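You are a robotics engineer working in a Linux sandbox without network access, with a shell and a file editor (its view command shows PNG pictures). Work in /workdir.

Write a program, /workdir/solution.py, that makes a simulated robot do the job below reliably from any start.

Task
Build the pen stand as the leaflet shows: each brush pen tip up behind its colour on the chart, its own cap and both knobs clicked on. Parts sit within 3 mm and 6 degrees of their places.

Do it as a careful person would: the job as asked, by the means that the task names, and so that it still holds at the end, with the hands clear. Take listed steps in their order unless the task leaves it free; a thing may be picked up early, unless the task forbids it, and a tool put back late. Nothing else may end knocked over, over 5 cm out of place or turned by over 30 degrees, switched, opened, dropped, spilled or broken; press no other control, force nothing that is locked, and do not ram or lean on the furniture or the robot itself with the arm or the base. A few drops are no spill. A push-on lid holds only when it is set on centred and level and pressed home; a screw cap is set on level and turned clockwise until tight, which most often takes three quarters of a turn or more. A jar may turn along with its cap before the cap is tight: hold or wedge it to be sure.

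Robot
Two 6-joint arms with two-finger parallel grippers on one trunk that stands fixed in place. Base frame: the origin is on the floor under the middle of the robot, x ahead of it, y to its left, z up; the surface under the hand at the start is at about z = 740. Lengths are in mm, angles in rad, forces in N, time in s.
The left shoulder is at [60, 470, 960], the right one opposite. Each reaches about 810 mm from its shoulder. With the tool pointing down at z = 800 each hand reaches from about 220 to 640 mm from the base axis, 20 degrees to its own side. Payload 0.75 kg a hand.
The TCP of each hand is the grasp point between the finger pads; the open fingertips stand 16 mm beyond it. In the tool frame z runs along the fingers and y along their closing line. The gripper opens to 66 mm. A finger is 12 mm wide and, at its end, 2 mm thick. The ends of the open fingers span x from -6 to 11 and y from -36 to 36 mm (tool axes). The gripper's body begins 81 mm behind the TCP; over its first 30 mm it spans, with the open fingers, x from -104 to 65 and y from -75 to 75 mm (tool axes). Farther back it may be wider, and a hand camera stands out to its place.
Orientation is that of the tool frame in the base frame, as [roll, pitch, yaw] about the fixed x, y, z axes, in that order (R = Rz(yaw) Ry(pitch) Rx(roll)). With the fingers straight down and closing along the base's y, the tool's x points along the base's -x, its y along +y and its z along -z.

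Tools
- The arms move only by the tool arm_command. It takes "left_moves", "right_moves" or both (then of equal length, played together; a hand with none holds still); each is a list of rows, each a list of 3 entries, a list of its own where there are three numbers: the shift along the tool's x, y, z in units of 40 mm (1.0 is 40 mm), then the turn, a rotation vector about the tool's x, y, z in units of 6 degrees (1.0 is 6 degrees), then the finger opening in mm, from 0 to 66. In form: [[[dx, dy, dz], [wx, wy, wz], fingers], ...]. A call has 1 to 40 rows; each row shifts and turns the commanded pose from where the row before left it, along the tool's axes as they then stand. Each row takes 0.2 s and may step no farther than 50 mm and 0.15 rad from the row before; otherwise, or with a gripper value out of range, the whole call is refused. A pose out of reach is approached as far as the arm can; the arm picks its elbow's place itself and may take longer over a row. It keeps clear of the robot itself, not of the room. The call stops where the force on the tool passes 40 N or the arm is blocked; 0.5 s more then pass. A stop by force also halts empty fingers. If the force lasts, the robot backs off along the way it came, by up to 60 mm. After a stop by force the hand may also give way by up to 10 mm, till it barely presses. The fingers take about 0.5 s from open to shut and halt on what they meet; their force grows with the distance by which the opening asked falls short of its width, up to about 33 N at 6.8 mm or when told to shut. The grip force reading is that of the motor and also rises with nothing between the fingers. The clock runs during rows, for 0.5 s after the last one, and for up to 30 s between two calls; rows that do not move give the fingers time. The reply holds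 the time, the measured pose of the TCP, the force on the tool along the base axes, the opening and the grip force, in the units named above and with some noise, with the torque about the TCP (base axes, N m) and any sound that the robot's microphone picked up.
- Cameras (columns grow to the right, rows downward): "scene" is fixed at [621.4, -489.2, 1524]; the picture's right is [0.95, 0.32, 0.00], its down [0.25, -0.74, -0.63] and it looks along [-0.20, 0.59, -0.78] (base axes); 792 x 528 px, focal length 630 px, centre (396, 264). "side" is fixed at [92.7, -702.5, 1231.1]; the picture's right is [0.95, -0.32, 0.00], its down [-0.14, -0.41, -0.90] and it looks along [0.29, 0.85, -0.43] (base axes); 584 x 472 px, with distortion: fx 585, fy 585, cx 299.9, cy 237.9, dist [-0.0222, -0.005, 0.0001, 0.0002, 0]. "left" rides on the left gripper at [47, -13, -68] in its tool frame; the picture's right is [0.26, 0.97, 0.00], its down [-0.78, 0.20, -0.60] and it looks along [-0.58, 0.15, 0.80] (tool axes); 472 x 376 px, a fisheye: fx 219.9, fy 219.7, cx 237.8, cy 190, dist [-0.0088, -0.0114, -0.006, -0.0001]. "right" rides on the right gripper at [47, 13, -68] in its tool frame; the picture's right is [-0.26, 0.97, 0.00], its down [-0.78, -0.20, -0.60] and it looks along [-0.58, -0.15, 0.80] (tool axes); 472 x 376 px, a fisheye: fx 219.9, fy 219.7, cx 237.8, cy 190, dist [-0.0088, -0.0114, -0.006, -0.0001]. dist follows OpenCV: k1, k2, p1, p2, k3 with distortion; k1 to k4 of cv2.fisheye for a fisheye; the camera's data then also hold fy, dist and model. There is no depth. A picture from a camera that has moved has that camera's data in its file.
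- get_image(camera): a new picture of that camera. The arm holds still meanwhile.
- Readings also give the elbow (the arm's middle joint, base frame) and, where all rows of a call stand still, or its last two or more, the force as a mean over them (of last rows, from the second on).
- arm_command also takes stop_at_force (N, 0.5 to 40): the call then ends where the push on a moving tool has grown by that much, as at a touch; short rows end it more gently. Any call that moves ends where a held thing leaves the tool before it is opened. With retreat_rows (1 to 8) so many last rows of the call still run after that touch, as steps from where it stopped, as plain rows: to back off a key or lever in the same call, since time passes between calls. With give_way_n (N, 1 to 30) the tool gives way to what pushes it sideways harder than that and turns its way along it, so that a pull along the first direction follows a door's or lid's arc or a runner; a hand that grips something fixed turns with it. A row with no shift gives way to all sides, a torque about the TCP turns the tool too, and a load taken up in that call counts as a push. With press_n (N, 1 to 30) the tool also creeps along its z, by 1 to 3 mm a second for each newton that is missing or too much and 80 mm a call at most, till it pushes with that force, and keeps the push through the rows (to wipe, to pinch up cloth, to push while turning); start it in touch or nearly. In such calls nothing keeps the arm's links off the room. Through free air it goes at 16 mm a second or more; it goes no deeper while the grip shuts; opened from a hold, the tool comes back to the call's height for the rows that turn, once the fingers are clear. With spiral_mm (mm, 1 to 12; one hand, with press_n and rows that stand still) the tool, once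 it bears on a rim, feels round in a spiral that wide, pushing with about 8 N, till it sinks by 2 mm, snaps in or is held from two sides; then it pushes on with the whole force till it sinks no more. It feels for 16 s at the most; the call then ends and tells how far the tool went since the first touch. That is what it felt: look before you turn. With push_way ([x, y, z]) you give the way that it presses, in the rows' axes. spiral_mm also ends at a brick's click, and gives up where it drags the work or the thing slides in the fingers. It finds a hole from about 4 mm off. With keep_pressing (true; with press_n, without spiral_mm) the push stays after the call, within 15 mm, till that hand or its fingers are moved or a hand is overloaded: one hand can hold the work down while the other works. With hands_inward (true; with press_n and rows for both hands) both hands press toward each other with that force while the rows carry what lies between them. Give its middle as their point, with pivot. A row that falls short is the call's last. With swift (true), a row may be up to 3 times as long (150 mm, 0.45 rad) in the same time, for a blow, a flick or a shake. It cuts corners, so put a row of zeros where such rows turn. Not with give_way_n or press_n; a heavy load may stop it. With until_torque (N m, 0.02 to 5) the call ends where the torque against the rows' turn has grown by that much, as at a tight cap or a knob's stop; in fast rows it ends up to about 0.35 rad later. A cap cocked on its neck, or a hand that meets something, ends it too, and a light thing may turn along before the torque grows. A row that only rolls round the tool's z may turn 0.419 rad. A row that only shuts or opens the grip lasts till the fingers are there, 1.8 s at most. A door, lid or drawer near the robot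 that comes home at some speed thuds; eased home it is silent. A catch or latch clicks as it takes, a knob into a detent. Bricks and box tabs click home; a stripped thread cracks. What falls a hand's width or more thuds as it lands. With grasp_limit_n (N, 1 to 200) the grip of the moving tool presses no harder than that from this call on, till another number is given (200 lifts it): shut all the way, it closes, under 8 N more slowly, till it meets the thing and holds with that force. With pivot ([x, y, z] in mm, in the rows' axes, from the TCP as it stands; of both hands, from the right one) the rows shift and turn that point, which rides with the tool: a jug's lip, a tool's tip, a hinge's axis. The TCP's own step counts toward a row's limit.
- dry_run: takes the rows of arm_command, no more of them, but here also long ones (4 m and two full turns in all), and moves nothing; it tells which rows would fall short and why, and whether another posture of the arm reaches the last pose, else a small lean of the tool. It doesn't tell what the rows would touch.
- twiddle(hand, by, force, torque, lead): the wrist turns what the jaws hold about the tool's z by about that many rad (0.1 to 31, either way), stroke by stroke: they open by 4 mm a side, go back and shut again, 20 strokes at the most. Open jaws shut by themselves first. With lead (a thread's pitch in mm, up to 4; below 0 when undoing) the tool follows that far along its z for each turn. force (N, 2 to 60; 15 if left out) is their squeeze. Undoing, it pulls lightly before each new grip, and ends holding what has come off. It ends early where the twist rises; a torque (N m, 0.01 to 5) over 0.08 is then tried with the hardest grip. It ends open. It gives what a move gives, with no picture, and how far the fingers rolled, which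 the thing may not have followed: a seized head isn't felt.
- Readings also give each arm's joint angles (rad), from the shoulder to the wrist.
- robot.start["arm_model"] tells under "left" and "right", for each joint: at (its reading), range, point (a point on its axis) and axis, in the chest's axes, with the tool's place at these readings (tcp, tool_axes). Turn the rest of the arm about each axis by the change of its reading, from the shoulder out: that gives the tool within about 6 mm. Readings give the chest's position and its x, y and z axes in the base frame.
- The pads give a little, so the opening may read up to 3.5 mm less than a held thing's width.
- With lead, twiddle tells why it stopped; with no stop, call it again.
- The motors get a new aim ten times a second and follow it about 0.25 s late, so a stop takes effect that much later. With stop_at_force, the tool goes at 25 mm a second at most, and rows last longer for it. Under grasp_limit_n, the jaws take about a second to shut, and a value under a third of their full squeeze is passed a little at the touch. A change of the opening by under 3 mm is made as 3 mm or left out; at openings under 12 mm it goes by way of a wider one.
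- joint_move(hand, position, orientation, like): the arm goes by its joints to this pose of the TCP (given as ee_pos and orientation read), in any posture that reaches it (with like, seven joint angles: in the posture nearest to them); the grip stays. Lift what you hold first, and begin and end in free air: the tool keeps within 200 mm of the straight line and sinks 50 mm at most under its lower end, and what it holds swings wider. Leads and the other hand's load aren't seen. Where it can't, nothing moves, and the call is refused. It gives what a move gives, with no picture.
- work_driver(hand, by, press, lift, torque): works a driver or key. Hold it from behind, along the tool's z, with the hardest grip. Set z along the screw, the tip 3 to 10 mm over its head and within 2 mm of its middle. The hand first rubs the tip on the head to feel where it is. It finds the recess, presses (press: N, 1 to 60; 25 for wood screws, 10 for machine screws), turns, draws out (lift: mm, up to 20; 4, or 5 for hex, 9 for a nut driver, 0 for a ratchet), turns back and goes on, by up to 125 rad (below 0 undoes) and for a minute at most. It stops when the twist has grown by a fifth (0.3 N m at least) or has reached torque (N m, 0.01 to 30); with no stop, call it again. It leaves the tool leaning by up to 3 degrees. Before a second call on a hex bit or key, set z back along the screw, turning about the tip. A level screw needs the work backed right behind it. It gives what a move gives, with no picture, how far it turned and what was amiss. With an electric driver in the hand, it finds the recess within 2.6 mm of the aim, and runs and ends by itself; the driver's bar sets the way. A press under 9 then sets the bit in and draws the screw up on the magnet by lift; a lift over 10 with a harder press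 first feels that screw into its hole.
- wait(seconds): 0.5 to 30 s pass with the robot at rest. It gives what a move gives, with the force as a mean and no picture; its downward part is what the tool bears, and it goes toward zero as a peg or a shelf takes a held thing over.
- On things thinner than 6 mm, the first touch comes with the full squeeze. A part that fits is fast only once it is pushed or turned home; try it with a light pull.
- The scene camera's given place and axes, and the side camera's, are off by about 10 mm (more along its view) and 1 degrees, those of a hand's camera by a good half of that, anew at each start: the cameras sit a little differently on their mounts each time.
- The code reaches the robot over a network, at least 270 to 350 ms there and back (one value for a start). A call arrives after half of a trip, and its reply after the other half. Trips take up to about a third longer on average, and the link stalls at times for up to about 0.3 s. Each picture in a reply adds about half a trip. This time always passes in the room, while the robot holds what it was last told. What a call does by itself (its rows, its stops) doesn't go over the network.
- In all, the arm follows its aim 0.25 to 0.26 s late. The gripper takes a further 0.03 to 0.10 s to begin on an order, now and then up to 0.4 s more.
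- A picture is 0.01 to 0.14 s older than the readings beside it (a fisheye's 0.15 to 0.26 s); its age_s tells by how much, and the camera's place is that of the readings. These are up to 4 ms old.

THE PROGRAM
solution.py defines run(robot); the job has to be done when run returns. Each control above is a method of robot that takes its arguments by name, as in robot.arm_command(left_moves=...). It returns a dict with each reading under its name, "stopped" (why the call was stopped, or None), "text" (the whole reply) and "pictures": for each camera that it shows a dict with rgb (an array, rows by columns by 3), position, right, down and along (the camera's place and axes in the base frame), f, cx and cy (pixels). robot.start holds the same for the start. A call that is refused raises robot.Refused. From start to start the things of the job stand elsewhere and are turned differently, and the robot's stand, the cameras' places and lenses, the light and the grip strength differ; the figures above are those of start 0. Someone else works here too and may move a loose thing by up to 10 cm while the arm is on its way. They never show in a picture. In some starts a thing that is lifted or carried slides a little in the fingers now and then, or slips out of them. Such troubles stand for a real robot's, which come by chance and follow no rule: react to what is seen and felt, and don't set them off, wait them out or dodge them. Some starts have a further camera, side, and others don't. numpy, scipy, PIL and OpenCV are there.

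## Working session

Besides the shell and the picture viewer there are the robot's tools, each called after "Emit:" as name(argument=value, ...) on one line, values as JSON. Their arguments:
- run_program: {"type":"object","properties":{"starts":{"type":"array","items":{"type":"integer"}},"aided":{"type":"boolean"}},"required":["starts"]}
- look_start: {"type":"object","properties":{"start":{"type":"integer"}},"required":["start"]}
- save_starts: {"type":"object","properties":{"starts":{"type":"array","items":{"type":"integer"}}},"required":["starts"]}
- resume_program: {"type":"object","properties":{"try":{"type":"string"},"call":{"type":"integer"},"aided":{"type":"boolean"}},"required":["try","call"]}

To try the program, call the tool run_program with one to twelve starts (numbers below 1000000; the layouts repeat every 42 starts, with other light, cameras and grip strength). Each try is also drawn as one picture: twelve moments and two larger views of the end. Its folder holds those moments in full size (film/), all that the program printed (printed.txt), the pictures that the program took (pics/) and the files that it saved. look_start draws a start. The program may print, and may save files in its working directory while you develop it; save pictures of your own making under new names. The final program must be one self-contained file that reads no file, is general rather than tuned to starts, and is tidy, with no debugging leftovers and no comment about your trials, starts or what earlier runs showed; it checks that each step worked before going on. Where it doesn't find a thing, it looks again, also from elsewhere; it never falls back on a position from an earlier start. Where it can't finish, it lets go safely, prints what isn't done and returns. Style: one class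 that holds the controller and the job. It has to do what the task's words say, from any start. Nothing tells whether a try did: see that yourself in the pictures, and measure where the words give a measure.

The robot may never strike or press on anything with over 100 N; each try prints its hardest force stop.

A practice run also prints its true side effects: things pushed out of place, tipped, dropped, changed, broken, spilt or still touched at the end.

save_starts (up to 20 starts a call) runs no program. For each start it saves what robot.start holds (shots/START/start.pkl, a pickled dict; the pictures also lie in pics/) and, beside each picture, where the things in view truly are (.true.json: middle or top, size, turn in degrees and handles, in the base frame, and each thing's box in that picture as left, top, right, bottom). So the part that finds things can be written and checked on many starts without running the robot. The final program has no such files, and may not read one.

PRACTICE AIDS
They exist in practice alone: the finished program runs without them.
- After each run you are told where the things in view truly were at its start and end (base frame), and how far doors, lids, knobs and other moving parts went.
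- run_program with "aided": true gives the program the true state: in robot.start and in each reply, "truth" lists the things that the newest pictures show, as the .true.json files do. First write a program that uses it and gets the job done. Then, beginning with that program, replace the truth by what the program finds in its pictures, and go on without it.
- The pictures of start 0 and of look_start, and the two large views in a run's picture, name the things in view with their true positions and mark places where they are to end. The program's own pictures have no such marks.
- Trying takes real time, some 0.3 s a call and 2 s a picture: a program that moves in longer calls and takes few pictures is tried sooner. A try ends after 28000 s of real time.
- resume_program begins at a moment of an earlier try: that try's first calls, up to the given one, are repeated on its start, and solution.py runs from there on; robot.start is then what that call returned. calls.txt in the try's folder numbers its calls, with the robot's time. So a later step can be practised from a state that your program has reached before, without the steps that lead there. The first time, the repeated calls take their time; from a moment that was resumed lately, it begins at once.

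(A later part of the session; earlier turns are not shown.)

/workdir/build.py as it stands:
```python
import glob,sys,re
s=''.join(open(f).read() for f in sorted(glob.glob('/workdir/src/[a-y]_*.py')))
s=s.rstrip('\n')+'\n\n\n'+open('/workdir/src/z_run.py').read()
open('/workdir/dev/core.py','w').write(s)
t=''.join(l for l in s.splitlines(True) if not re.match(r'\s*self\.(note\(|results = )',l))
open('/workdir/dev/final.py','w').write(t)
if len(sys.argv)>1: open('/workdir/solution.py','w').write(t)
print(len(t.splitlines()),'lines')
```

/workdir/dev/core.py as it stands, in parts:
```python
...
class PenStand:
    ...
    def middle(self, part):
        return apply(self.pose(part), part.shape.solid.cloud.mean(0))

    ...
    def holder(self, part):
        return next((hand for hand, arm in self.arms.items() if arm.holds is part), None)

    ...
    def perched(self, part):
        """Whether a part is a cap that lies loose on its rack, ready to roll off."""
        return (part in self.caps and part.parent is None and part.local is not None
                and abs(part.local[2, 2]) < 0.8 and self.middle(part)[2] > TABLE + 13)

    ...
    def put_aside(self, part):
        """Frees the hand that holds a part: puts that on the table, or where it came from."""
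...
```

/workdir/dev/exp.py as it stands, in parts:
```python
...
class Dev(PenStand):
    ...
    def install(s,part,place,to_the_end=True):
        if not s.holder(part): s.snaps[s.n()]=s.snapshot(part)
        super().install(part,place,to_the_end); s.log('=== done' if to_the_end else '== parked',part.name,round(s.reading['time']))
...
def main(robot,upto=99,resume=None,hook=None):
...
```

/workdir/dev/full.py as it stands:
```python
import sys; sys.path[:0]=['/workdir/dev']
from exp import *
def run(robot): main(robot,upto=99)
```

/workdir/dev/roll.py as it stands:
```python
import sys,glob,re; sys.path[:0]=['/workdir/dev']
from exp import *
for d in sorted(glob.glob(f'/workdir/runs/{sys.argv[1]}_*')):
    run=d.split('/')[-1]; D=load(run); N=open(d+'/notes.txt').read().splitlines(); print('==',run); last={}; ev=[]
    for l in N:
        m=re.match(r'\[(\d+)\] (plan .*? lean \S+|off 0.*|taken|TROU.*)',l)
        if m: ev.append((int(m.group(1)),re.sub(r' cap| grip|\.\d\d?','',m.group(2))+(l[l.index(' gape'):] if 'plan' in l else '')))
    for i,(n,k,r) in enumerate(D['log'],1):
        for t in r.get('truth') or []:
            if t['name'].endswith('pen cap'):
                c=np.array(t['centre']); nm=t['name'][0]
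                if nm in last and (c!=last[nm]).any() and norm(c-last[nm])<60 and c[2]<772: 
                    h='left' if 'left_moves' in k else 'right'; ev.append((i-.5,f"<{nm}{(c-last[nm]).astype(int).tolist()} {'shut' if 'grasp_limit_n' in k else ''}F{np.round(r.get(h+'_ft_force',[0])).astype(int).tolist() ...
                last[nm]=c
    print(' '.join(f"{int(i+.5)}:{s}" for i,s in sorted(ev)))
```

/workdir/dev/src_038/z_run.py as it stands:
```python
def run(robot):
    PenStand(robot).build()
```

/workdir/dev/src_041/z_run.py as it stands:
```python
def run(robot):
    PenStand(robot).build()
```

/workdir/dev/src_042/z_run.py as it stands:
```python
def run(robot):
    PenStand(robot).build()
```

```bash
cd /workdir && cat dev/exptest.py | head -40; cat dev/plantest.py; ls runs | tail -20; cat solution.py
```

```text
import sys; sys.path[:0]=['/workdir/dev']
from exp import *
from multiprocessing import Pool
import core
def mid(p,T): c=p.shape.solid.cloud; return apply(T,(c.max(0)+c.min(0))/2)
def setup(run):
    D=load(run); S=pickle.load(open(f'runs/{run}/snaps.pkl','rb'))
    ps=Dev(Replay(D)); ps.seen=[]; ps.shown=[]; ps.log=lambda *a:0; first=min(S); F,R=ps.furniture,ps.racked; ps.restore(S[first]); ps.todo=[]; views=[]
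    ps.furniture,ps.racked=F,R
    for c,(n,k,r) in enumerate(D['log'][:first],1):
        if 'left_ee_pos' in r: ps.reading=r
        if n=='get_image' and len(views)<26:
            ps.adopt(ps.reading); hand=k['camera']; views.append(ps.prepare(ps.new_view(hand,unpack(r)['pictures'][hand],ps.reading)))
    was={p:p.local for p in ps.parts}
    for p in ps.parts[1:]: p.local=None
    return ps,D,views,was
def one(run):
    t=time.time(); ps,D,views,was=setup(run); extra=[views[20:23],views[23:26]]
    ps.calibrate=lambda:views[:12]; ps.look_around=lambda *a:extra.pop(0); ps.locate=lambda p:None
    Q={}; f0=ps.find
    def find(p,*a): Q[p]=f0(p,*a); return Q[p]
    ps.find=find; ps.explore(); out=[]
    T=util.truth(int(run.split('start')[1])%42); off=mid(ps.foot,ps.foot.local)-T[0]['centre']
    for p in ps.parts[1:]:
        if p.local is None: out.append(p.name+' MISSING'); continue
        key=p.name.replace(' pen',' brush pen').replace(' cap',' brush pen cap'); tt=[np.array(t['centre'])+off for t in T if t['name'].endswith(key)]
        e=min(norm(mid(p,p.local)-c) for c in tt) if tt else norm(mid(p,p.local)-mid(p,was[p]))*2 if was[p] is not None else 99
        if e>9 or Q[p]<1.1 or (p in ps.pillars and p.local[2,2]<.8): out.append(f"{p.name} {Q[p]:.2f}"+(f" OFF{e:.0f}" if e>9 else '')+(f" ax{p.local[:3,2].round(1)}" if p in ps.pillars and p.local[2,2]<.8 else ''))
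    return f"{run} {time.time()-t:.0f}s "+' | '.join(out)
if __name__=='__main__':
    with Pool(2) as P:
        for s in P.imap(one,sys.argv[1:]): print(s,flush=True)
import sys; sys.path[:0]=['/workdir/dev']
from tap import *
from multiprocessing import Pool
class R: pass
def scene(s,seed=0):
    r=R(); r.start=util.load(s); ps=PenStand(r); T=util.truth(s); rng=np.random.default_rng(s+seed)
    def get(n): return [t for t in T if t['name']==n]
    def up(t,h): return shift(*t['centre'])@turn('z',radians(t['yaw']))@shift(z=h)
    ps.foot.local=up(T[0],12); ps.deck.local=up(get('pen deck')[0],-4); ps.chart.local=up(get('colour chart')[0],-20)
    for p,t in zip(ps.pillars,sorted(get('pillar'),key=lambda t:-t['centre'][1])): p.local=up(t,-35.75) if t['tilt']<45 else up(t,0)@LYING@shift(z=-35)
    for p,t in zip(ps.knobs,get('pillar knob')): p.local=up(t,-9)
    for p,c in zip(ps.pens,COLOURS):
        t=get(c+' brush pen')[0]; p.local=shift(*t['centre'][:2],758.5)@turn('z',radians(t['yaw']+90))@LYING@shift(z=-68.5)
    a,b=get('red brush pen cap')[0],get('orange brush pen cap')[0]; c0=np.array(a['centre'][:2],float); way=np.array([0,1.])
    if a['tilt']<45 and b['tilt']<45: way=unit(c0-b['centre'][:2])
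    elif a['tilt']>45: c0=np.array(b['centre'][:2])+120*way
    sites=[shift(*c0+40*k*way,TABLE)@turn('z',-np.arctan2(*way)) for k in (0,-3,2,-4,-1,1,-2)]
    for p,site in zip(ps.caps,sites): p.local=site@shift(z=10)
    ps.furnish(); pegs=gather([(PEG,x) for x in sites])
    for k in rng.permutation(7)[:2]:
        p=ps.caps[k]; oth=gather(ps.solids([p]))
        while 1:
            low=rng.random()<.3; p.local=sites[k]@turn('z',rng.uniform(0,6.28))@shift(rng.uniform(-12,12),rng.uniform(14,40 if low else 18),8.7 if low else 18.7)@LYING@shift(z=-18)
            cl=apply(p.local,np.vstack([ring(8.3,z) for z in range(0,37,4)]))
            if distance(cl,pegs).min()>0 and distance(cl,oth).min()>0 and (low or abs((inv(sites[k])@p.local@shift(z=18))[0,3])<17): break
    return ps
def one(s):
    ps=scene(s); t0=time.time(); out=[]
    for step in ps.steps():
      out.append('|')
      for p,place in step:
        d='~' if p not in ps.pens and abs(p.local[2,2])<.5 else ''
        try:
            for _ in range(4):
                goal=ps.station(p.shape,ps.foot.local@place,p.shape.entry,spins=CHART_ENTRIES if p is ps.chart else None)
                h=ps.plan(p,goal); arm=ps.arms[h.hand]; arm.holds=p; arm.grip=h.grip; p.parent=arm.tool; p.local=inv(h.grip.pose)
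                g=ps.plan(p,goal); arm.holds=None; p.parent=None; p.local=g.station.pose@g.spin
                lean=np.degrees(np.arccos(-h.grip.pose[2,2])); c=h.cost+g.cost+h.grip.cost
                d+=f"{h.hand[0].upper()}{lean:.0f}"+('s' if h.grip.slack else '')+(f":{c:.0f}" if c>12 else '')+('' if g.station is goal else '>')
                if g.station is goal: break
            else: d+='XXX'
        except Trouble: d+='XXX'
        for arm in ps.arms.values(): arm.holds=None
        out.append(d); p.parent=ps.foot; p.local=place
    return f"{s} x{ps.foot.local[0,3]:.0f} {time.time()-t0:.0f}s "+' '.join(out)
if __name__=='__main__':
    with Pool(2) as P:
        for s in P.imap(one,[int(a) for a in sys.argv[1:]]): print(s,flush=True)
042_start44
042_start45
042_start46
042_start47
042_start48
042_start51
043_start101
043_start84
043_start91
043_start92
043_start95
043_start97
043_start98
043_start99
044_start0
044_start15
044_start17
044_start19
044_start35
044_start39
import sys; sys.path[:0]=['/workdir/dev']
from exp import *
def hook(ps):
    lying=[c for c in ps.caps if c.local is not None and c.local[2,2]<.8]
    print([(c.name,ps.middle(c).round().tolist()) for c in lying])
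    watched=[c for c in lying if c in ps.caps[:2]][:1]
    todo=[c for c in lying if c not in watched]+[c for c in ps.caps if c not in lying][:1]
    for c in todo:
        try:
            k=ps.caps.index(c)
            hold=ps.plan(c,ps.station(c.shape,ps.pose(ps.foot)@shift(PEN_X[k],ROW_Y,CAP_Z),25)); ps.note('plan',c,hold,0)
            ps.take(c,hold); ps.log('taken')
            ps.put_aside(c)
        except Trouble as t: ps.note('TROUBLE',t); ps.recover(t)
def run(robot): main(robot,upto=0,hook=hook)
```

```bash
cd /workdir && cat src/f_find*; grep -n "CAP\|PEG" src/b_shapes.py
```

```text
    # ------------------------------------------------------------ finding things

    def overview(self, hand, x, y, reach=270):
        """A picture from high above a place on the table, or as near to that as the arm gets."""
        for point in np.linspace((x, y, TABLE), (420, -250 * SIDE[hand], TABLE), 12):
            heading = np.degrees(np.arctan2(*(point - shoulder(hand))[1::-1])) / 2
            for lean in range(0, 60, 8):
                q = inverse(hand, self.gaze(hand, point, heading, lean, 0, reach), REACH - 25)
                if q is not None and self.route(hand, q) is not None:
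                    self.travel(hand, q)
                    return self.take_view(hand)
        raise Trouble(f"the {hand} hand cannot look there")

    def rematch(self, view, node, enough=0.55):
        """Fits a node to an earlier picture."""
        self.adopt(view.reading)
        share = self.match(view, node, enough)
        view.pose = self.pose(self.arms[view.hand].camera)
        return share

    def survey(self):
        """Pictures of the whole table."""
        views = []
        for hand in sorted(HANDS, key=lambda hand: abs(self.pose(self.arms[hand].tool)[1, 3])):
            self.rest(OTHER[hand])
            for x, y in ((620, 100), (470, 70), (310, 90), (310, 320), (470, 330), (620, 330)):
                views.append(self.overview(hand, x, -SIDE[hand] * y))
        return views

    def fit_fingers(self, hand, views):
        """Places a camera by its own fingers, which are dark and steady in all its pictures."""
        pictures = [self.lenses[hand]["rgb"]]
        pictures += [view.lens["rgb"] for view in views if view.hand == hand]
        level, change = np.mean(pictures, 0), 3 * np.std(pictures, 0)
        for enough, mix in product((0.96, 0.92, 0.85, 0.7), (0.5, 1, 0)):
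            blend = {**self.lenses[hand], "rgb": mix * change + (1 - mix) * level}
            view = self.new_view(hand, blend, self.reading)
            if (self.match(view, self.arms[hand].tool, enough) or 0) >= enough:
                return

    def find_foot(self, views):
        """Looks for the foot picture by picture, as these do not agree before calibration."""
        results = []
        for view in views:
            self.adopt(self.prepare(view).reading)
            before = self.belief()
            guesses = candidates(FOOT, [view], (480, 40), 1500, self.racked)
            for (_, pose), flip in product(guesses[:2], (0, 1)):
                guess = pose @ turn("z", flip * np.pi) @ shift(y=-2 * ROW_Y * flip)
                self.assume(self.foot, None, guess, spread((14, 14, 0.5), (0.2, 0.2, 3)))
                share = self.match(view, self.foot, 0.85) or 0
                pose, _ = self.relation(self.arms[view.hand].camera, self.foot)
                edges = self.outline(view, self.foot, pose)
                if share >= 0.85 and edges and len(edges.points) > 200:
                    results.append((share, self.belief()))
                self.believe(before)
            if results and max(share for share, _ in results) > 0.97:
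                break
        if results:
            self.believe(max(results, key=lambda result: result[0])[1])
        self.adopt(self.reading)
        return bool(results)

    def calibrate(self):
        """Surveys the table, and learns the robot's errors from its fingers and from the foot."""
        views = self.survey()
        for hand in HANDS:
            self.fit_fingers(hand, views)
        unknown = self.cov.copy()
        if not self.find_foot(views[7:8] + views[1:2] + views):
            for hand, x, y in product(HANDS, (400, 540), (-100, 30, 160)):
                self.rest(OTHER[hand])
                if self.find_foot([self.overview(hand, x, y, 240)]):
                    break
            else:
                raise Trouble("the foot is not to be seen")
        for view in sorted(views, key=lambda view: norm((view.pose - self.foot.local)[:3, 3])):
            self.rematch(view, self.foot, 0.95)
        self.adopt(self.reading)
        close = []
        for hand in (views[-1].hand, views[0].hand):
            at = self.arms[hand].joints.at
            self.rest(OTHER[hand])
            for reach in (240, 200, 170, 170):
                q = self.vantage(hand, self.pose(self.foot)[:3, 3], [self.foot],
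                                 lambda: np.linalg.slogdet(self.cov[at, at])[1],
                                 (reach, reach + 60), rolls=(-70, 0, 70))
                if q is not None:
                    self.travel(hand, q)
                    close.append(self.take_view(hand))
                    self.match(close[-1], self.foot, 0.8)
        # A second pass, starting near the answer, is free of the first one's rough guesses.
        self.cov = unknown
        self.loosen(self.foot, spread((20, 20, 0.5), (0.2, 0.2, 4)))
        for view in close + views:
            self.rematch(view, self.foot, 0.8)
        return [self.prepare(view) for view in views]

    def verify(self, part, pose, views, unevenness):
        """Fits a part that rests near a pose to the nearest pictures. Gives how well they agree."""
        error = resting_error(part.shape, pose, 3 + unevenness / 2, 4 + unevenness, unevenness)
        self.assume(part, None, pose, error)
        shares = []
        for view in sorted(views, key=lambda view: norm(view.pose[:3, 3] - self.middle(part))):
            share = self.rematch(view, part, 0.6)
            shares += [] if share is None else [share]
            if len(shares) == (4 if max(shares, default=0) > 0.55 else 2):
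                break
        return sum(sorted(shares)[-3:]) / (min(len(shares), 3) + 0.2)

    def missed(self, part):
        """How often a part was reached for in vain at the pose that it now seems to have."""
        middle, pose = part.shape.solid.cloud.mean(0), self.pose(part)
        return sum(norm(apply(miss - pose, middle)) < 7 and miss[:3, 2] @ pose[:3, 2] > 0.8
                   for miss in part.misses)

    def forget(self, part):
        part.last = self.middle(part)[:2]
        part.parent = part.local = None

    def find(self, part, views, near, roam=1500, unevenness=0.4):
        """Searches pictures for a part that lies or stands somewhere, likely near a place.

        Gives how convincing the best find is, or 0 if there is none.
        """
        shape, part.parent, part.local = part.shape, None, None
        others, before, results = gather(self.solids()), self.belief(), []

        def overlap(pose):
            return -distance(apply(pose, shape.solid.cloud), others).min()

        for score, guess in candidates(shape, views, near, roam, self.racked)[:70]:
            if len(results) >= 26 or any(0.95 + score / 2 < result[0] for result in results):
                break
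            score -= resemblance(shape, guess, views)
            for pose in ways_round(shape, guess) if overlap(guess) < 5 + unevenness / 2 else ():
                agreement = self.verify(part, pose, views, unevenness)
                colours = score + resemblance(shape, part.local, views)
                doubts = 0.15 * self.missed(part) + 0.05 * max(overlap(part.local) - 2, 0)
                # The deck's edge looks much like a pillar that lies along it.
                doubts += 0.15 * (shape is PILLAR and overlap(part.local) > -10)
                fits = agreement > 0.7 and distance([self.middle(part)], others)[0] > 2
                results.append((fits * (agreement + colours / 2 - doubts), self.belief()))
                self.believe(before)
        quality, belief = max([(0, before)] + results, key=lambda result: result[0])
        self.believe(belief)
        self.adopt(self.reading)
        self.results = results
        # The odds that a cap's open end is where it is thought to be: sure on a peg.
        part.odds = float(quality > 0 and part.local[2, 2] > 0.9 and part.local[2, 3] > TABLE + 5)
        return quality

208:HOLE_DEPTH, PEG_LENGTH, DECK_Z, DECK_THICKNESS, CAP_Z = 14.0, 12.0, 40.0, 8.0, 96.0
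282:CAP = {colour: turned(
293:CAP_REVERSED = shift(z=36) @ turn("x", np.pi)
295:PEG, BARE_PEG = (solid(block(-20, 20, -21, 21, 0, 10), drum(r, 10, 23)) for r in (5.5, 10.5))
```

```bash
cd /workdir && sed -n 275,357p src/b_shapes.py; for s in 0 15 17 19 35 39; do echo $s; head -1 runs/044_start$s/printed.txt; done
```

```text
           spots(colour, -0.6, column(25, 73)), spots(colour, -0.4, sleeve(15, 90, 108))],
    rests=[shift(z=18.5) @ LYING, shift(z=7) @ LYING], entry=62, rims=[62, 14], home=3,
    snap=False, pecks=2, stopovers=laid_down(68, 7, (-50, 0, 50)), hangs=[shift(z=14)],
    rack=solid(block(12.5, 18.5, -22, 22, 10, 106), block(0, 18.5, -22, 22, 10, 27),
               block(0, 18.5, -22, 22, 88, 107)),
    grips=grips(14, [(0, 36, 0.3), (0, 56, 0), (0, 75, 0.2), (0, 81, 0.2), (0, 100, 0)],
                (20, 33, 45, 53, 60, 68, 78, 90, 105, 120), (7, 11))) for colour in COLOURS}
CAP = {colour: turned(
    [(0, 0, colour), (8.5, 0, colour), (7.9, 36, colour), (0, 36, None)], drum(8.5, 0, 36, 7.9),
    spots=[spots(colour, 1, column(5, 31)), spots(colour, -0.6, sleeve(17, 6, 30)),
           spots(colour, -0.4, [(0, 0, -12), (0, 0, 48)])],
    rests=[shift(z=10), shift(), shift(z=18.5) @ LYING, shift(z=8.5) @ LYING], entry=25,
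    rims=[8], home=8, snap=True, pecks=1, rack=None, nudges=nudges(36), hangs=[shift(z=8)],
    stopovers=[shift()] + laid_down(18, 8.3, (0, 55, -55, 180)),
    grips=grips(17, [(0, 24, 0), (0, 30, 0.2)], (0, 15, 27, 38, 48, 56, 64, 76, 90), (6, 10))
    + grips(17, [(0, 5, 2), (0, 11, 1), (0, 17, 0.5)], (64, 76, 90), (5, 10))
    + grips(17, [(0, 11, 0)], (110, 122, 132, 142, 155), (7, 11)) + end_grips(36))
    for colour in COLOURS}
CAP_REVERSED = shift(z=36) @ turn("x", np.pi)
# A bare peg gets a wide berth: pinched along with a cap, it would shoot the rack aside.
PEG, BARE_PEG = (solid(block(-20, 20, -21, 21, 0, 10), drum(r, 10, 23)) for r in (5.5, 10.5))
STAND = solid(block(-300, 182, -700, 700, 600, 843), block(-60, 140, 390, 550, 843, 1010),
              block(-60, 140, -550, -390, 843, 1010), pitch=25)
KNOB_RACK = solid(block(-27, 87, -57, 57, -16, 0))
# The chart goes in with either lower corner first, short of the slot's end. It is let go
# with that corner halfway in, and leaning off the deck, which leaves room for a finger.
CHART_ENTRIES = [shift(end * 108.5, 0, HOLE_DEPTH) @ turn("x", radians(3)) @ shift(z=-6)
                 @ turn("y", end * radians(slope)) @ shift(-end * 112)
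                 for end, slope in product((-1, 1), (2.5, 10, 18))]


@lru_cache(maxsize=None)
def gripper(opening, whole=True, fingers=True):
    """The solid of a hand in its tool frame, with or without its body and its fingers."""
    sections = [oblong(-1.5, 8.5, 0, 2, 15), oblong(-18, 17.6, 4, 21.7, -30),
                oblong(-30, 28, 7, 34, -62)]
    pieces = []
    for side in (-1, 1):
        cuts = [(section + (0, opening / 2, 0)) * (1, side, 1) for section in sections]
        pieces += zip(cuts, cuts[1:])
    reach = opening / 2 + 34
    body = (block(-30, 27, -reach, reach, -80, -62), block(-37, 32, -75, 75, -110, -79),
            block(-110, -37, -28, 28, -140, -92), block(32, 63, -28, 28, -105, -70),
            block(-40, 35, -38, 38, -225, -110))
    return solid(*pieces * fingers, *body * whole, pitch=10.0 if whole else 4.0)


def finger_edges(opening):
    """The sharp edges of a hand's own fingers, as its camera sees them."""
    found = []
    for side in (-1, 1):
        def at(x, y, z):
            return x, side * (opening / 2 + y), z
        found += [line(at(8.7, 2.3, 14), at(16.5, 19.5, -25), (0, side, 0), "dark", 1.5),
                  line(at(-1.8, -0.07, 13.6), at(-21.3, 5.47, -40), (0, -side, 0), "dark", 2),
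                  line(at(-0.5, -0.15, 14.65), at(7.5, -0.06, 14.87), (0, -side, 0), "dark", 1)]
    return found


def clearance(body, pose, scene):
    """The gap between a gathered solid at a pose and a gathered scene with the table."""
    cloud = apply(pose, body.cloud)
    low, high = cloud.min(0) - 30, cloud.max(0) + 30
    near = scene.cloud[((scene.cloud > low) & (scene.cloud < high)).all(1)]
    gap = min(cloud[:, 2].min() - TABLE, distance(cloud, scene).min())
    return min(gap, distance(apply(inv(pose), near), body).min(initial=30))


def ways_round(shape, pose):
    """A pose, and the same end for end where a lying part looks much alike that way."""
    lying = abs(pose[2, 2]) < 0.8
    return [pose] + [pose @ shift(z=length) @ turn("x", np.pi)
                     for other, length in ((PILLAR, 64), (KNOB, 17)) if lying and shape is other]


def resting_error(shape, pose, mm, degrees, unevenness=0.4):
    """How far a part that rests on something may be off a pose, in its own axes."""
    if abs(pose[2, 2]) > 0.8:
        return spread((mm, mm, unevenness),
                      (unevenness, unevenness, 0 if shape.round else degrees / 2))
    return spread((unevenness, 1.5 * mm, mm), (1.5 * degrees, unevenness, 0))


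0
[('orange cap', [273.0, -122.0, 759.0]), ('yellow cap', [296.0, 80.0, 758.0])]
15
[('red cap', [340.0, -106.0, 758.0]), ('pink cap', [341.0, -188.0, 758.0])]
17
[('red cap', [312.0, -156.0, 759.0]), ('green cap', [295.0, -323.0, 758.0])]
19
[('red cap', [370.0, -83.0, 759.0]), ('yellow cap', [371.0, 7.0, 758.0])]
35
[('orange cap', [318.0, -323.0, 757.0]), ('yellow cap', [347.0, -107.0, 759.0]), ('blue cap', [351.0, -237.0, 759.0])]
39
[('red cap', [332.0, -83.0, 759.0]), ('yellow cap', [336.0, -16.0, 759.0])]
```

```bash
cd /workdir && python3 build.py && cat > solution.py <<'EOF'
import sys; sys.path[:0]=['/workdir/dev']
from exp import *
def hook(ps):
    lying=[c for c in ps.caps if c.local is not None and c.local[2,2]<.8]
    print([(c.name,ps.middle(c).round().tolist(),ps.perched(c)) for c in lying])
    for c,place in sorted([j for j in ps.todo if ps.perched(j[0])],key=lambda j:ps.middle(j[0])[0]):
        try: ps.install(c,place,False)
        except Trouble as t:
            print('Trouble',t)
            if ps.holder(c): ps.put_aside(c)
def run(robot): main(robot,upto=0,hook=hook)
EOF
```

```text
2271 lines
```

Emit:
run_program(starts=[0,15,17,19,35,39], aided=true)

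```text
start 0: the program ran to its end; ended at 328 s after 99 calls; force stops 0; side effects: none; picture: runs/045_start0/film.png
truly, at the start (base frame, mm): pen stand foot middle [468.0, 84.0, 752.0], turned -91.0 degrees; pillar middle [360.0, -270.0, 776.0], turned 94.0 degrees; pillar middle [529.0, -232.0, 776.0], turned -72.0 degrees; pen deck middle [371.0, -77.0, 756.0], turned -88.0 degrees; colour chart middle [559.0, 287.0, 765.0], turned -86.0 degrees; red brush pen middle [318.0, 236.0, 759.0], turned -78.0 degrees; orange brush pen middle [296.0, 342.0, 759.0], turned -78.0 degrees; yellow brush pen middle [332.0, 165.0, 759.0], turned -78.0 degrees; green brush pen middle [303.0, 307.0, 759.0], turned -78.0 degrees; blue brush pen middle [289.0, 377.0, 759.0], turned -78.0 degrees; purple brush pen middle [325.0, 200.0, 759.0], turned -78.0 degrees; pink brush pen middle [311.0, 271.0, 759.0], turned -78.0 degrees; pillar knob middle [530.0, -108.0, 765.0], turned -93.0 degrees; pillar knob middle [526.0, -168.0, 765.0], turned -93.0 degrees; red brush pen cap middle [272.0, -7.0, 768.0], turned -97.0 degrees; orange brush pen cap middle [272.0, -121.0, 758.0], turned 157.0 degrees
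truly, at the end (base frame, mm): pen stand foot middle [468.0, 84.0, 752.0], turned -91.0 degrees; pillar middle [360.0, -270.0, 776.0], turned 94.0 degrees; pillar middle [529.0, -232.0, 776.0], turned -72.0 degrees; pen deck middle [371.0, -77.0, 756.0], turned -88.0 degrees; colour chart middle [559.0, 287.0, 765.0], turned -86.0 degrees; red brush pen middle [318.0, 236.0, 759.0], turned -78.0 degrees; orange brush pen middle [296.0, 342.0, 759.0], turned -78.0 degrees; yellow brush pen middle [332.0, 165.0, 759.0], turned -78.0 degrees; green brush pen middle [303.0, 307.0, 759.0], turned -78.0 degrees; blue brush pen middle [289.0, 377.0, 759.0], turned -78.0 degrees; purple brush pen middle [325.0, 200.0, 759.0], turned -78.0 degrees; pink brush pen middle [311.0, 271.0, 759.0], turned -78.0 degrees; pillar knob middle [530.0, -108.0, 765.0], turned -93.0 degrees; pillar knob middle [526.0, -168.0, 765.0], turned -93.0 degrees; red brush pen cap middle [271.0, -7.0, 768.0], turned -97.0 degrees; orange brush pen cap middle [322.0, -117.0, 748.0], turned 146.0 degrees
[('orange cap', [273.0, -122.0, 759.0], np.True_), ('yellow cap', [296.0, 80.0, 758.0], np.True_)]
calls 99 real 504 robot 205 cpu 150 MB 383

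start 15: the program ran to its end; ended at 325 s after 101 calls; force stops 0; side effects: none; picture: runs/045_start15/film.png
truly, at the start (base frame, mm): pen stand foot middle [571.0, 70.0, 752.0], turned -91.0 degrees; pillar middle [644.0, 46.0, 776.0], turned -107.0 degrees; pillar middle [737.0, -143.0, 776.0], turned -90.0 degrees; pen deck middle [447.0, -19.0, 756.0], turned -97.0 degrees; colour chart middle [655.0, 303.0, 765.0], turned -88.0 degrees; red brush pen middle [431.0, 258.0, 759.0], turned -97.0 degrees; orange brush pen middle [444.0, 365.0, 759.0], turned -97.0 degrees; yellow brush pen middle [421.0, 185.0, 759.0], turned -97.0 degrees; green brush pen middle [440.0, 329.0, 759.0], turned -97.0 degrees; blue brush pen middle [449.0, 400.0, 759.0], turned -97.0 degrees; purple brush pen middle [426.0, 221.0, 759.0], turned -97.0 degrees; pink brush pen middle [435.0, 292.0, 759.0], turned -97.0 degrees; pillar knob middle [573.0, -191.0, 765.0], turned -78.0 degrees; pillar knob middle [586.0, -250.0, 765.0], turned -78.0 degrees; red brush pen cap middle [342.0, -101.0, 758.0], turned 164.0 degrees; orange brush pen cap middle [361.0, -225.0, 768.0], turned -88.0 degrees
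truly, at the end (base frame, mm): pen stand foot middle [571.0, 70.0, 752.0], turned -91.0 degrees; pillar middle [644.0, 46.0, 776.0], turned -107.0 degrees; pillar middle [737.0, -143.0, 776.0], turned -90.0 degrees; pen deck middle [447.0, -19.0, 756.0], turned -97.0 degrees; colour chart middle [655.0, 303.0, 765.0], turned -88.0 degrees; red brush pen middle [431.0, 258.0, 759.0], turned -97.0 degrees; orange brush pen middle [444.0, 365.0, 759.0], turned -97.0 degrees; yellow brush pen middle [421.0, 185.0, 759.0], turned -97.0 degrees; green brush pen middle [440.0, 329.0, 759.0], turned -97.0 degrees; blue brush pen middle [449.0, 400.0, 759.0], turned -97.0 degrees; purple brush pen middle [426.0, 221.0, 759.0], turned -97.0 degrees; pink brush pen middle [435.0, 292.0, 759.0], turned -97.0 degrees; pillar knob middle [573.0, -191.0, 765.0], turned -78.0 degrees; pillar knob middle [586.0, -250.0, 765.0], turned -78.0 degrees; red brush pen cap middle [346.0, 100.0, 748.0], turned 151.0 degrees; orange brush pen cap middle [372.0, -229.0, 768.0], turned -93.0 degrees
[('red cap', [340.0, -106.0, 758.0], np.True_), ('pink cap', [341.0, -189.0, 759.0], np.True_)]
calls 101 real 517 robot 209 cpu 139 MB 362

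start 17: the program ran to its end; ended at 309 s after 97 calls; force stops 0; side effects: none; picture: runs/045_start17/film.png
truly, at the start (base frame, mm): pen stand foot middle [525.0, 25.0, 752.0], turned -90.0 degrees; pillar middle [394.0, 44.0, 776.0], turned 62.0 degrees; pillar middle [616.0, -98.0, 776.0], turned -148.0 degrees; pen deck middle [404.0, -139.0, 756.0], turned -90.0 degrees; colour chart middle [628.0, 241.0, 765.0], turned -77.0 degrees; red brush pen middle [382.0, 177.0, 759.0], turned -104.0 degrees; orange brush pen middle [409.0, 281.0, 759.0], turned -104.0 degrees; yellow brush pen middle [364.0, 106.0, 759.0], turned -104.0 degrees; green brush pen middle [400.0, 246.0, 759.0], turned -104.0 degrees; blue brush pen middle [418.0, 315.0, 759.0], turned -104.0 degrees; purple brush pen middle [373.0, 141.0, 759.0], turned -104.0 degrees; pink brush pen middle [391.0, 211.0, 759.0], turned -104.0 degrees; pillar knob middle [498.0, -198.0, 765.0], turned -89.0 degrees; pillar knob middle [499.0, -258.0, 765.0], turned -89.0 degrees; red brush pen cap middle [315.0, -155.0, 758.0], turned 58.0 degrees; orange brush pen cap middle [297.0, -267.0, 768.0], turned -94.0 degrees
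truly, at the end (base frame, mm): pen stand foot middle [525.0, 25.0, 752.0], turned -90.0 degrees; pillar middle [394.0, 44.0, 776.0], turned 62.0 degrees; pillar middle [616.0, -98.0, 776.0], turned -148.0 degrees; pen deck middle [404.0, -139.0, 756.0], turned -90.0 degrees; colour chart middle [628.0, 241.0, 765.0], turned -77.0 degrees; red brush pen middle [382.0, 177.0, 759.0], turned -104.0 degrees; orange brush pen middle [409.0, 281.0, 759.0], turned -104.0 degrees; yellow brush pen middle [364.0, 106.0, 759.0], turned -104.0 degrees; green brush pen middle [400.0, 246.0, 759.0], turned -104.0 degrees; blue brush pen middle [418.0, 315.0, 759.0], turned -104.0 degrees; purple brush pen middle [373.0, 141.0, 759.0], turned -104.0 degrees; pink brush pen middle [391.0, 211.0, 759.0], turned -104.0 degrees; pillar knob middle [498.0, -198.0, 765.0], turned -89.0 degrees; pillar knob middle [499.0, -258.0, 765.0], turned -89.0 degrees; red brush pen cap middle [353.0, 20.0, 748.0], turned -92.0 degrees; orange brush pen cap middle [296.0, -268.0, 768.0], turned -94.0 degrees
[('red cap', [312.0, -156.0, 759.0], np.True_), ('green cap', [294.0, -323.0, 758.0], np.True_)]
calls 97 real 500 robot 191 cpu 143 MB 372

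start 19: the program ran to its end; ended at 315 s after 101 calls; force stops 0; side effects: none; picture: runs/045_start19/film.png
truly, at the start (base frame, mm): pen stand foot middle [565.0, 100.0, 752.0], turned -89.0 degrees; pillar middle [517.0, -305.0, 776.0], turned -81.0 degrees; pillar middle [660.0, -302.0, 776.0], turned -94.0 degrees; pen deck middle [470.0, -129.0, 756.0], turned -85.0 degrees; colour chart middle [677.0, 214.0, 765.0], turned -91.0 degrees; red brush pen middle [412.0, 188.0, 759.0], turned -107.0 degrees; orange brush pen middle [443.0, 292.0, 759.0], turned -107.0 degrees; yellow brush pen middle [391.0, 118.0, 759.0], turned -107.0 degrees; green brush pen middle [433.0, 257.0, 759.0], turned -107.0 degrees; blue brush pen middle [454.0, 325.0, 759.0], turned -107.0 degrees; purple brush pen middle [401.0, 153.0, 759.0], turned -107.0 degrees; pink brush pen middle [422.0, 222.0, 759.0], turned -107.0 degrees; pillar knob middle [571.0, -143.0, 765.0], turned -78.0 degrees; pillar knob middle [584.0, -201.0, 765.0], turned -78.0 degrees; red brush pen cap middle [379.0, -85.0, 758.0], turned 162.0 degrees; orange brush pen cap middle [359.0, -204.0, 768.0], turned -91.0 degrees
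truly, at the end (base frame, mm): pen stand foot middle [565.0, 100.0, 752.0], turned -89.0 degrees; pillar middle [517.0, -305.0, 776.0], turned -81.0 degrees; pillar middle [660.0, -302.0, 776.0], turned -94.0 degrees; pen deck middle [470.0, -129.0, 756.0], turned -85.0 degrees; colour chart middle [677.0, 214.0, 765.0], turned -91.0 degrees; red brush pen middle [412.0, 188.0, 759.0], turned -107.0 degrees; orange brush pen middle [443.0, 292.0, 759.0], turned -107.0 degrees; yellow brush pen middle [391.0, 118.0, 759.0], turned -107.0 degrees; green brush pen middle [433.0, 257.0, 759.0], turned -107.0 degrees; blue brush pen middle [454.0, 325.0, 759.0], turned -107.0 degrees; purple brush pen middle [401.0, 153.0, 759.0], turned -107.0 degrees; pink brush pen middle [422.0, 222.0, 759.0], turned -107.0 degrees; pillar knob middle [571.0, -143.0, 765.0], turned -78.0 degrees; pillar knob middle [584.0, -201.0, 765.0], turned -78.0 degrees; red brush pen cap middle [357.0, 56.0, 748.0], turned -90.0 degrees; orange brush pen cap middle [359.0, -204.0, 768.0], turned -91.0 degrees
[('red cap', [369.0, -84.0, 759.0], np.True_), ('yellow cap', [371.0, 7.0, 758.0], np.True_)]
calls 101 real 482 robot 196 cpu 126 MB 371

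start 35: the program ran to its end; ended at 429 s after 128 calls; force stops 0; side effects: none; picture: runs/045_start35/film.png
truly, at the start (base frame, mm): pen stand foot middle [561.0, -52.0, 752.0], turned -94.0 degrees; pillar middle [500.0, -382.0, 776.0], turned 158.0 degrees; pillar middle [511.0, -236.0, 776.0], turned -172.0 degrees; pen deck middle [441.0, -197.0, 756.0], turned -91.0 degrees; colour chart middle [648.0, 102.0, 765.0], turned -93.0 degrees; red brush pen middle [384.0, 74.0, 759.0], turned -95.0 degrees; orange brush pen middle [393.0, 182.0, 759.0], turned -95.0 degrees; yellow brush pen middle [378.0, 1.0, 759.0], turned -95.0 degrees; green brush pen middle [390.0, 146.0, 759.0], turned -95.0 degrees; blue brush pen middle [396.0, 217.0, 759.0], turned -95.0 degrees; purple brush pen middle [381.0, 37.0, 759.0], turned -95.0 degrees; pink brush pen middle [387.0, 109.0, 759.0], turned -95.0 degrees; pillar knob middle [563.0, -342.0, 765.0], turned -83.0 degrees; pillar knob middle [570.0, -401.0, 765.0], turned -83.0 degrees; red brush pen cap middle [356.0, -199.0, 768.0], turned -84.0 degrees; orange brush pen cap middle [317.0, -325.0, 748.0], turned -2.0 degrees
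truly, at the end (base frame, mm): pen stand foot middle [561.0, -52.0, 752.0], turned -94.0 degrees; pillar middle [500.0, -382.0, 776.0], turned 158.0 degrees; pillar middle [511.0, -236.0, 776.0], turned -172.0 degrees; pen deck middle [441.0, -197.0, 756.0], turned -91.0 degrees; colour chart middle [648.0, 102.0, 765.0], turned -93.0 degrees; red brush pen middle [384.0, 74.0, 759.0], turned -95.0 degrees; orange brush pen middle [393.0, 182.0, 759.0], turned -95.0 degrees; yellow brush pen middle [378.0, 1.0, 759.0], turned -95.0 degrees; green brush pen middle [390.0, 146.0, 759.0], turned -95.0 degrees; blue brush pen middle [396.0, 217.0, 759.0], turned -95.0 degrees; purple brush pen middle [381.0, 37.0, 759.0], turned -95.0 degrees; pink brush pen middle [387.0, 109.0, 759.0], turned -95.0 degrees; pillar knob middle [563.0, -342.0, 765.0], turned -83.0 degrees; pillar knob middle [570.0, -401.0, 765.0], turned -83.0 degrees; red brush pen cap middle [357.0, -199.0, 768.0], turned -84.0 degrees; orange brush pen cap middle [336.0, -52.0, 748.0], turned -35.0 degrees
[('orange cap', [318.0, -323.0, 757.0], np.True_), ('yellow cap', [346.0, -107.0, 759.0], np.True_), ('blue cap', [350.0, -237.0, 759.0], np.True_)]
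calls 128 real 606 robot 263 cpu 170 MB 370

start 39: the program ran to its end; ended at 298 s after 103 calls; force stops 0; side effects: none; picture: runs/045_start39/film.png
truly, at the start (base frame, mm): pen stand foot middle [566.0, 120.0, 752.0], turned -88.0 degrees; pillar middle [560.0, -77.0, 776.0], turned -84.0 degrees; pillar middle [652.0, -25.0, 776.0], turned 167.0 degrees; pen deck middle [447.0, -133.0, 756.0], turned -76.0 degrees; colour chart middle [652.0, 197.0, 765.0], turned -87.0 degrees; red brush pen middle [399.0, 190.0, 759.0], turned -104.0 degrees; orange brush pen middle [425.0, 295.0, 759.0], turned -104.0 degrees; yellow brush pen middle [380.0, 120.0, 759.0], turned -104.0 degrees; green brush pen middle [416.0, 260.0, 759.0], turned -104.0 degrees; blue brush pen middle [434.0, 329.0, 759.0], turned -104.0 degrees; purple brush pen middle [389.0, 155.0, 759.0], turned -104.0 degrees; pink brush pen middle [407.0, 224.0, 759.0], turned -104.0 degrees; pillar knob middle [567.0, -180.0, 765.0], turned -70.0 degrees; pillar knob middle [587.0, -237.0, 765.0], turned -70.0 degrees; red brush pen cap middle [327.0, -80.0, 758.0], turned 112.0 degrees; orange brush pen cap middle [352.0, -208.0, 768.0], turned -87.0 degrees
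truly, at the end (base frame, mm): pen stand foot middle [566.0, 120.0, 752.0], turned -88.0 degrees; pillar middle [560.0, -77.0, 776.0], turned -84.0 degrees; pillar middle [652.0, -25.0, 776.0], turned 167.0 degrees; pen deck middle [447.0, -133.0, 756.0], turned -76.0 degrees; colour chart middle [652.0, 197.0, 765.0], turned -87.0 degrees; red brush pen middle [399.0, 190.0, 759.0], turned -104.0 degrees; orange brush pen middle [425.0, 295.0, 759.0], turned -104.0 degrees; yellow brush pen middle [380.0, 120.0, 759.0], turned -104.0 degrees; green brush pen middle [416.0, 260.0, 759.0], turned -104.0 degrees; blue brush pen middle [434.0, 329.0, 759.0], turned -104.0 degrees; purple brush pen middle [389.0, 155.0, 759.0], turned -104.0 degrees; pink brush pen middle [407.0, 224.0, 759.0], turned -104.0 degrees; pillar knob middle [567.0, -180.0, 765.0], turned -70.0 degrees; pillar knob middle [587.0, -237.0, 765.0], turned -70.0 degrees; red brush pen cap middle [359.0, 56.0, 748.0], turned -89.0 degrees; orange brush pen cap middle [352.0, -208.0, 768.0], turned -87.0 degrees
[('red cap', [332.0, -83.0, 759.0], np.True_), ('yellow cap', [336.0, -17.0, 759.0], np.True_)]
calls 103 real 456 robot 190 cpu 117 MB 368
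```

```bash
cd /workdir; python3 dev/roll.py 045 | cut -c1-900
```

```text
== 045_start0
59:plan orange take  right 76 [-9 0 9] lean 32 gape 16 cost 1.28 64:off 0 [-0 0 0 0 -0 0] 65:<o[0,-1,0]shutF[0,-2,3]> 66:<r[-1,0,0]F[1,1,-3]> 67:plan orange put  right 75 [-7 0 9] lean 14 gape 16 cost 1.36 70:<o[-1,-1,-14]F[1,1,2]> 71:<o[0,0,-1]F[0]> 72:<o[0,0,-8]F[2,1,0]> 73:<o[0,0,-1]F[-2,-2,12]> 75:<o[3,-2,-1]shutF[-1,-5,11]> 78:plan yellow take  left 90 [2 -11 18] lean 15 gape 16 cost 0.85 86:off 0 [0 1 0 -0 0 0] 89:plan yellow put  left 89 [2 -12 18] lean 0 gape 16 cost 0.76
== 045_start15
59:plan red take  left 76 [-10 -0 30] lean 33 gape 16 cost 3.57 65:<o[2,-3,0]F[-2,5,3]> 65:<r[3,-2,0]F[-2,5,3]> 65:off 0 [1 1 1 -0 0 -0] 66:<o[4,-2,0]shutF[-1,1,2]> 66:<r[-3,-4,4]shutF[-1,1,2]> 68:plan red put  left 76 [-8 -0 29] lean 13 gape 16 cost 2.17 71:<r[0,-1,-15]F[1,0,2]> 73:<r[-2,1,-7]F[-2,3,1]> 74:<r[1,0,-1]F[-6,6,10]> 75:<r[1,-2,0]shutF[-5,7,9]> 76:<r[-3,-4,-6]shutF[0,1,0]> 84:plan pink take  right 90 [-2 -11 18] lean 30 gape 16 cost 2.11 89:off 0 [0 0 1 -0 -0 -0] 90:<o[5,1,0]shutF[1,0,5]> 92:plan pink put  right 89 [-2 -10 18] lean 15 gape 16 cost 1.34
== 045_start17
60:plan green take  right 90 [-2 -11 18] lean 15 gape 16 cost 0.76 65:off 0 [0 0 0 -0 0 -0] 68:plan green put  right 89 [-2 -10 17] lean 14 gape 16 cost 1.16 80:plan red take  right 76 [-9 0 34] lean 32 gape 16 cost 2.15 85:off 0 [0 -1 -1 0 -0 0] 86:<o[-1,-1,0]shutF[0,0,3]> 86:<r[-1,0,0]shutF[0,0,3]> 88:plan red put  right 76 [-9 0 35] lean 13 gape 16 cost 1.80 91:<r[1,-1,-15]F[-2,-5,1]> 93:<r[0,2,-10]F[-3,-4,2]> 94:<r[1,0,0]F[-5,-9,8]> 95:<r[0,1,0]shutF[-4,-6,7]>
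== 045_start19
60:plan red take  right 90 [2 -11 18] lean 30 gape 10 cost 2.13 67:off 0 [0 1 -0 0 0 -0] 68:<r[1,2,0]shutF[6,6,0]> 70:plan red put  right 90 [3 -12 17] lean 15 gape 16 cost 1.27 72:<r[-1,0,-1]F[0]> 73:<r[3,-1,-13]F[1,0,3]> 75:<r[1,0,-8]F[1,2,2]> 76:<r[0,1,-1]F[0,-3,10]> 77:<r[-1,-1,0]shutF[-2,-6,4]> 78:<r[0,-2,0]shutF[0,-3,5]> 81:plan yellow take  left 90 [2 -11 18] lean 15 gape 10 cost 1.42 88:off 0 [-0 -0 0 0 -0 -0] 91:plan yellow put  left 90 [2 -10 17] lean 0 gape 16 cost 1.10
== 045_start35
61:plan orange take  right 90 [2 -11 18] lean 15 gape 16 cost 0.65 68:off 0 [1 -1 0 -0 0 0] 69:<o[1,0,1]shutF[-3,-1,1]> 71:plan orange put  right 89 [-0 -15 17] lean 14 gape 16 cost 0.99 74:<o[2,-2,-14]F[-3,-5,2]> 75:<o[0,0,-1]F[0]> 76:<o[-1,2,-4]F[-4,-4,2]> 77:<o[1,1,-2]F[-6,-9,9]> 78:<o[1,1,0]shutF[-4,-5,5]> 79:<o[-6,4,0]shutF[-2,-4,1]> 83:plan yellow take  right 90 [2 -11 18] lean 0 gape 16 cost 0.78 90:off 0 [-0 0 -0 -0 0 -0] 93:plan yellow put  right 90 [2 -12 17] lean 0 gape 16 cost 1.00 111:plan blue take  right 90 [-2 -11 18] lean 45 gape 6 cost 3.06 116:off 0 [-0 0 1 0 0 -0] 118:<r[1,0,0]F[2,2,-4]> 119:plan blue put  right 90 [-3 -10 17] lean 0 gape 16 cost 1.28
== 045_start39
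62:plan red take  right 90 [2 -11 18] lean 0 gape 16 cost 1.25 68:off 0 [0 0 0 -0 -0 -0] 69:<r[1,0,0]shutF[0,0,5]> 71:plan red put  right 90 [2 -10 17] lean 15 gape 16 cost 1.47 74:<r[0,0,-16]F[0,0,2]> 75:<r[0,-1,0]F[0]> 76:<r[-1,-1,-8]F[-4,-6,3]> 77:<r[1,3,0]F[-3,-4,8]> 78:<r[0,1,0]shutF[0,0,4]> 79:<r[0,2,0]shutF[1,1,0]> 82:plan yellow take  left 90 [2 -11 18] lean 30 gape 10 cost 1.91 90:off 0 [-0 0 0 -0 -0 0] 93:plan yellow put  left 90 [2 -11 17] lean 14 gape 16 cost 1.47
```

```bash
cd /workdir && cp -r src dev/src_045 && cp dev/full.py solution.py
```

```text
(no output)
```

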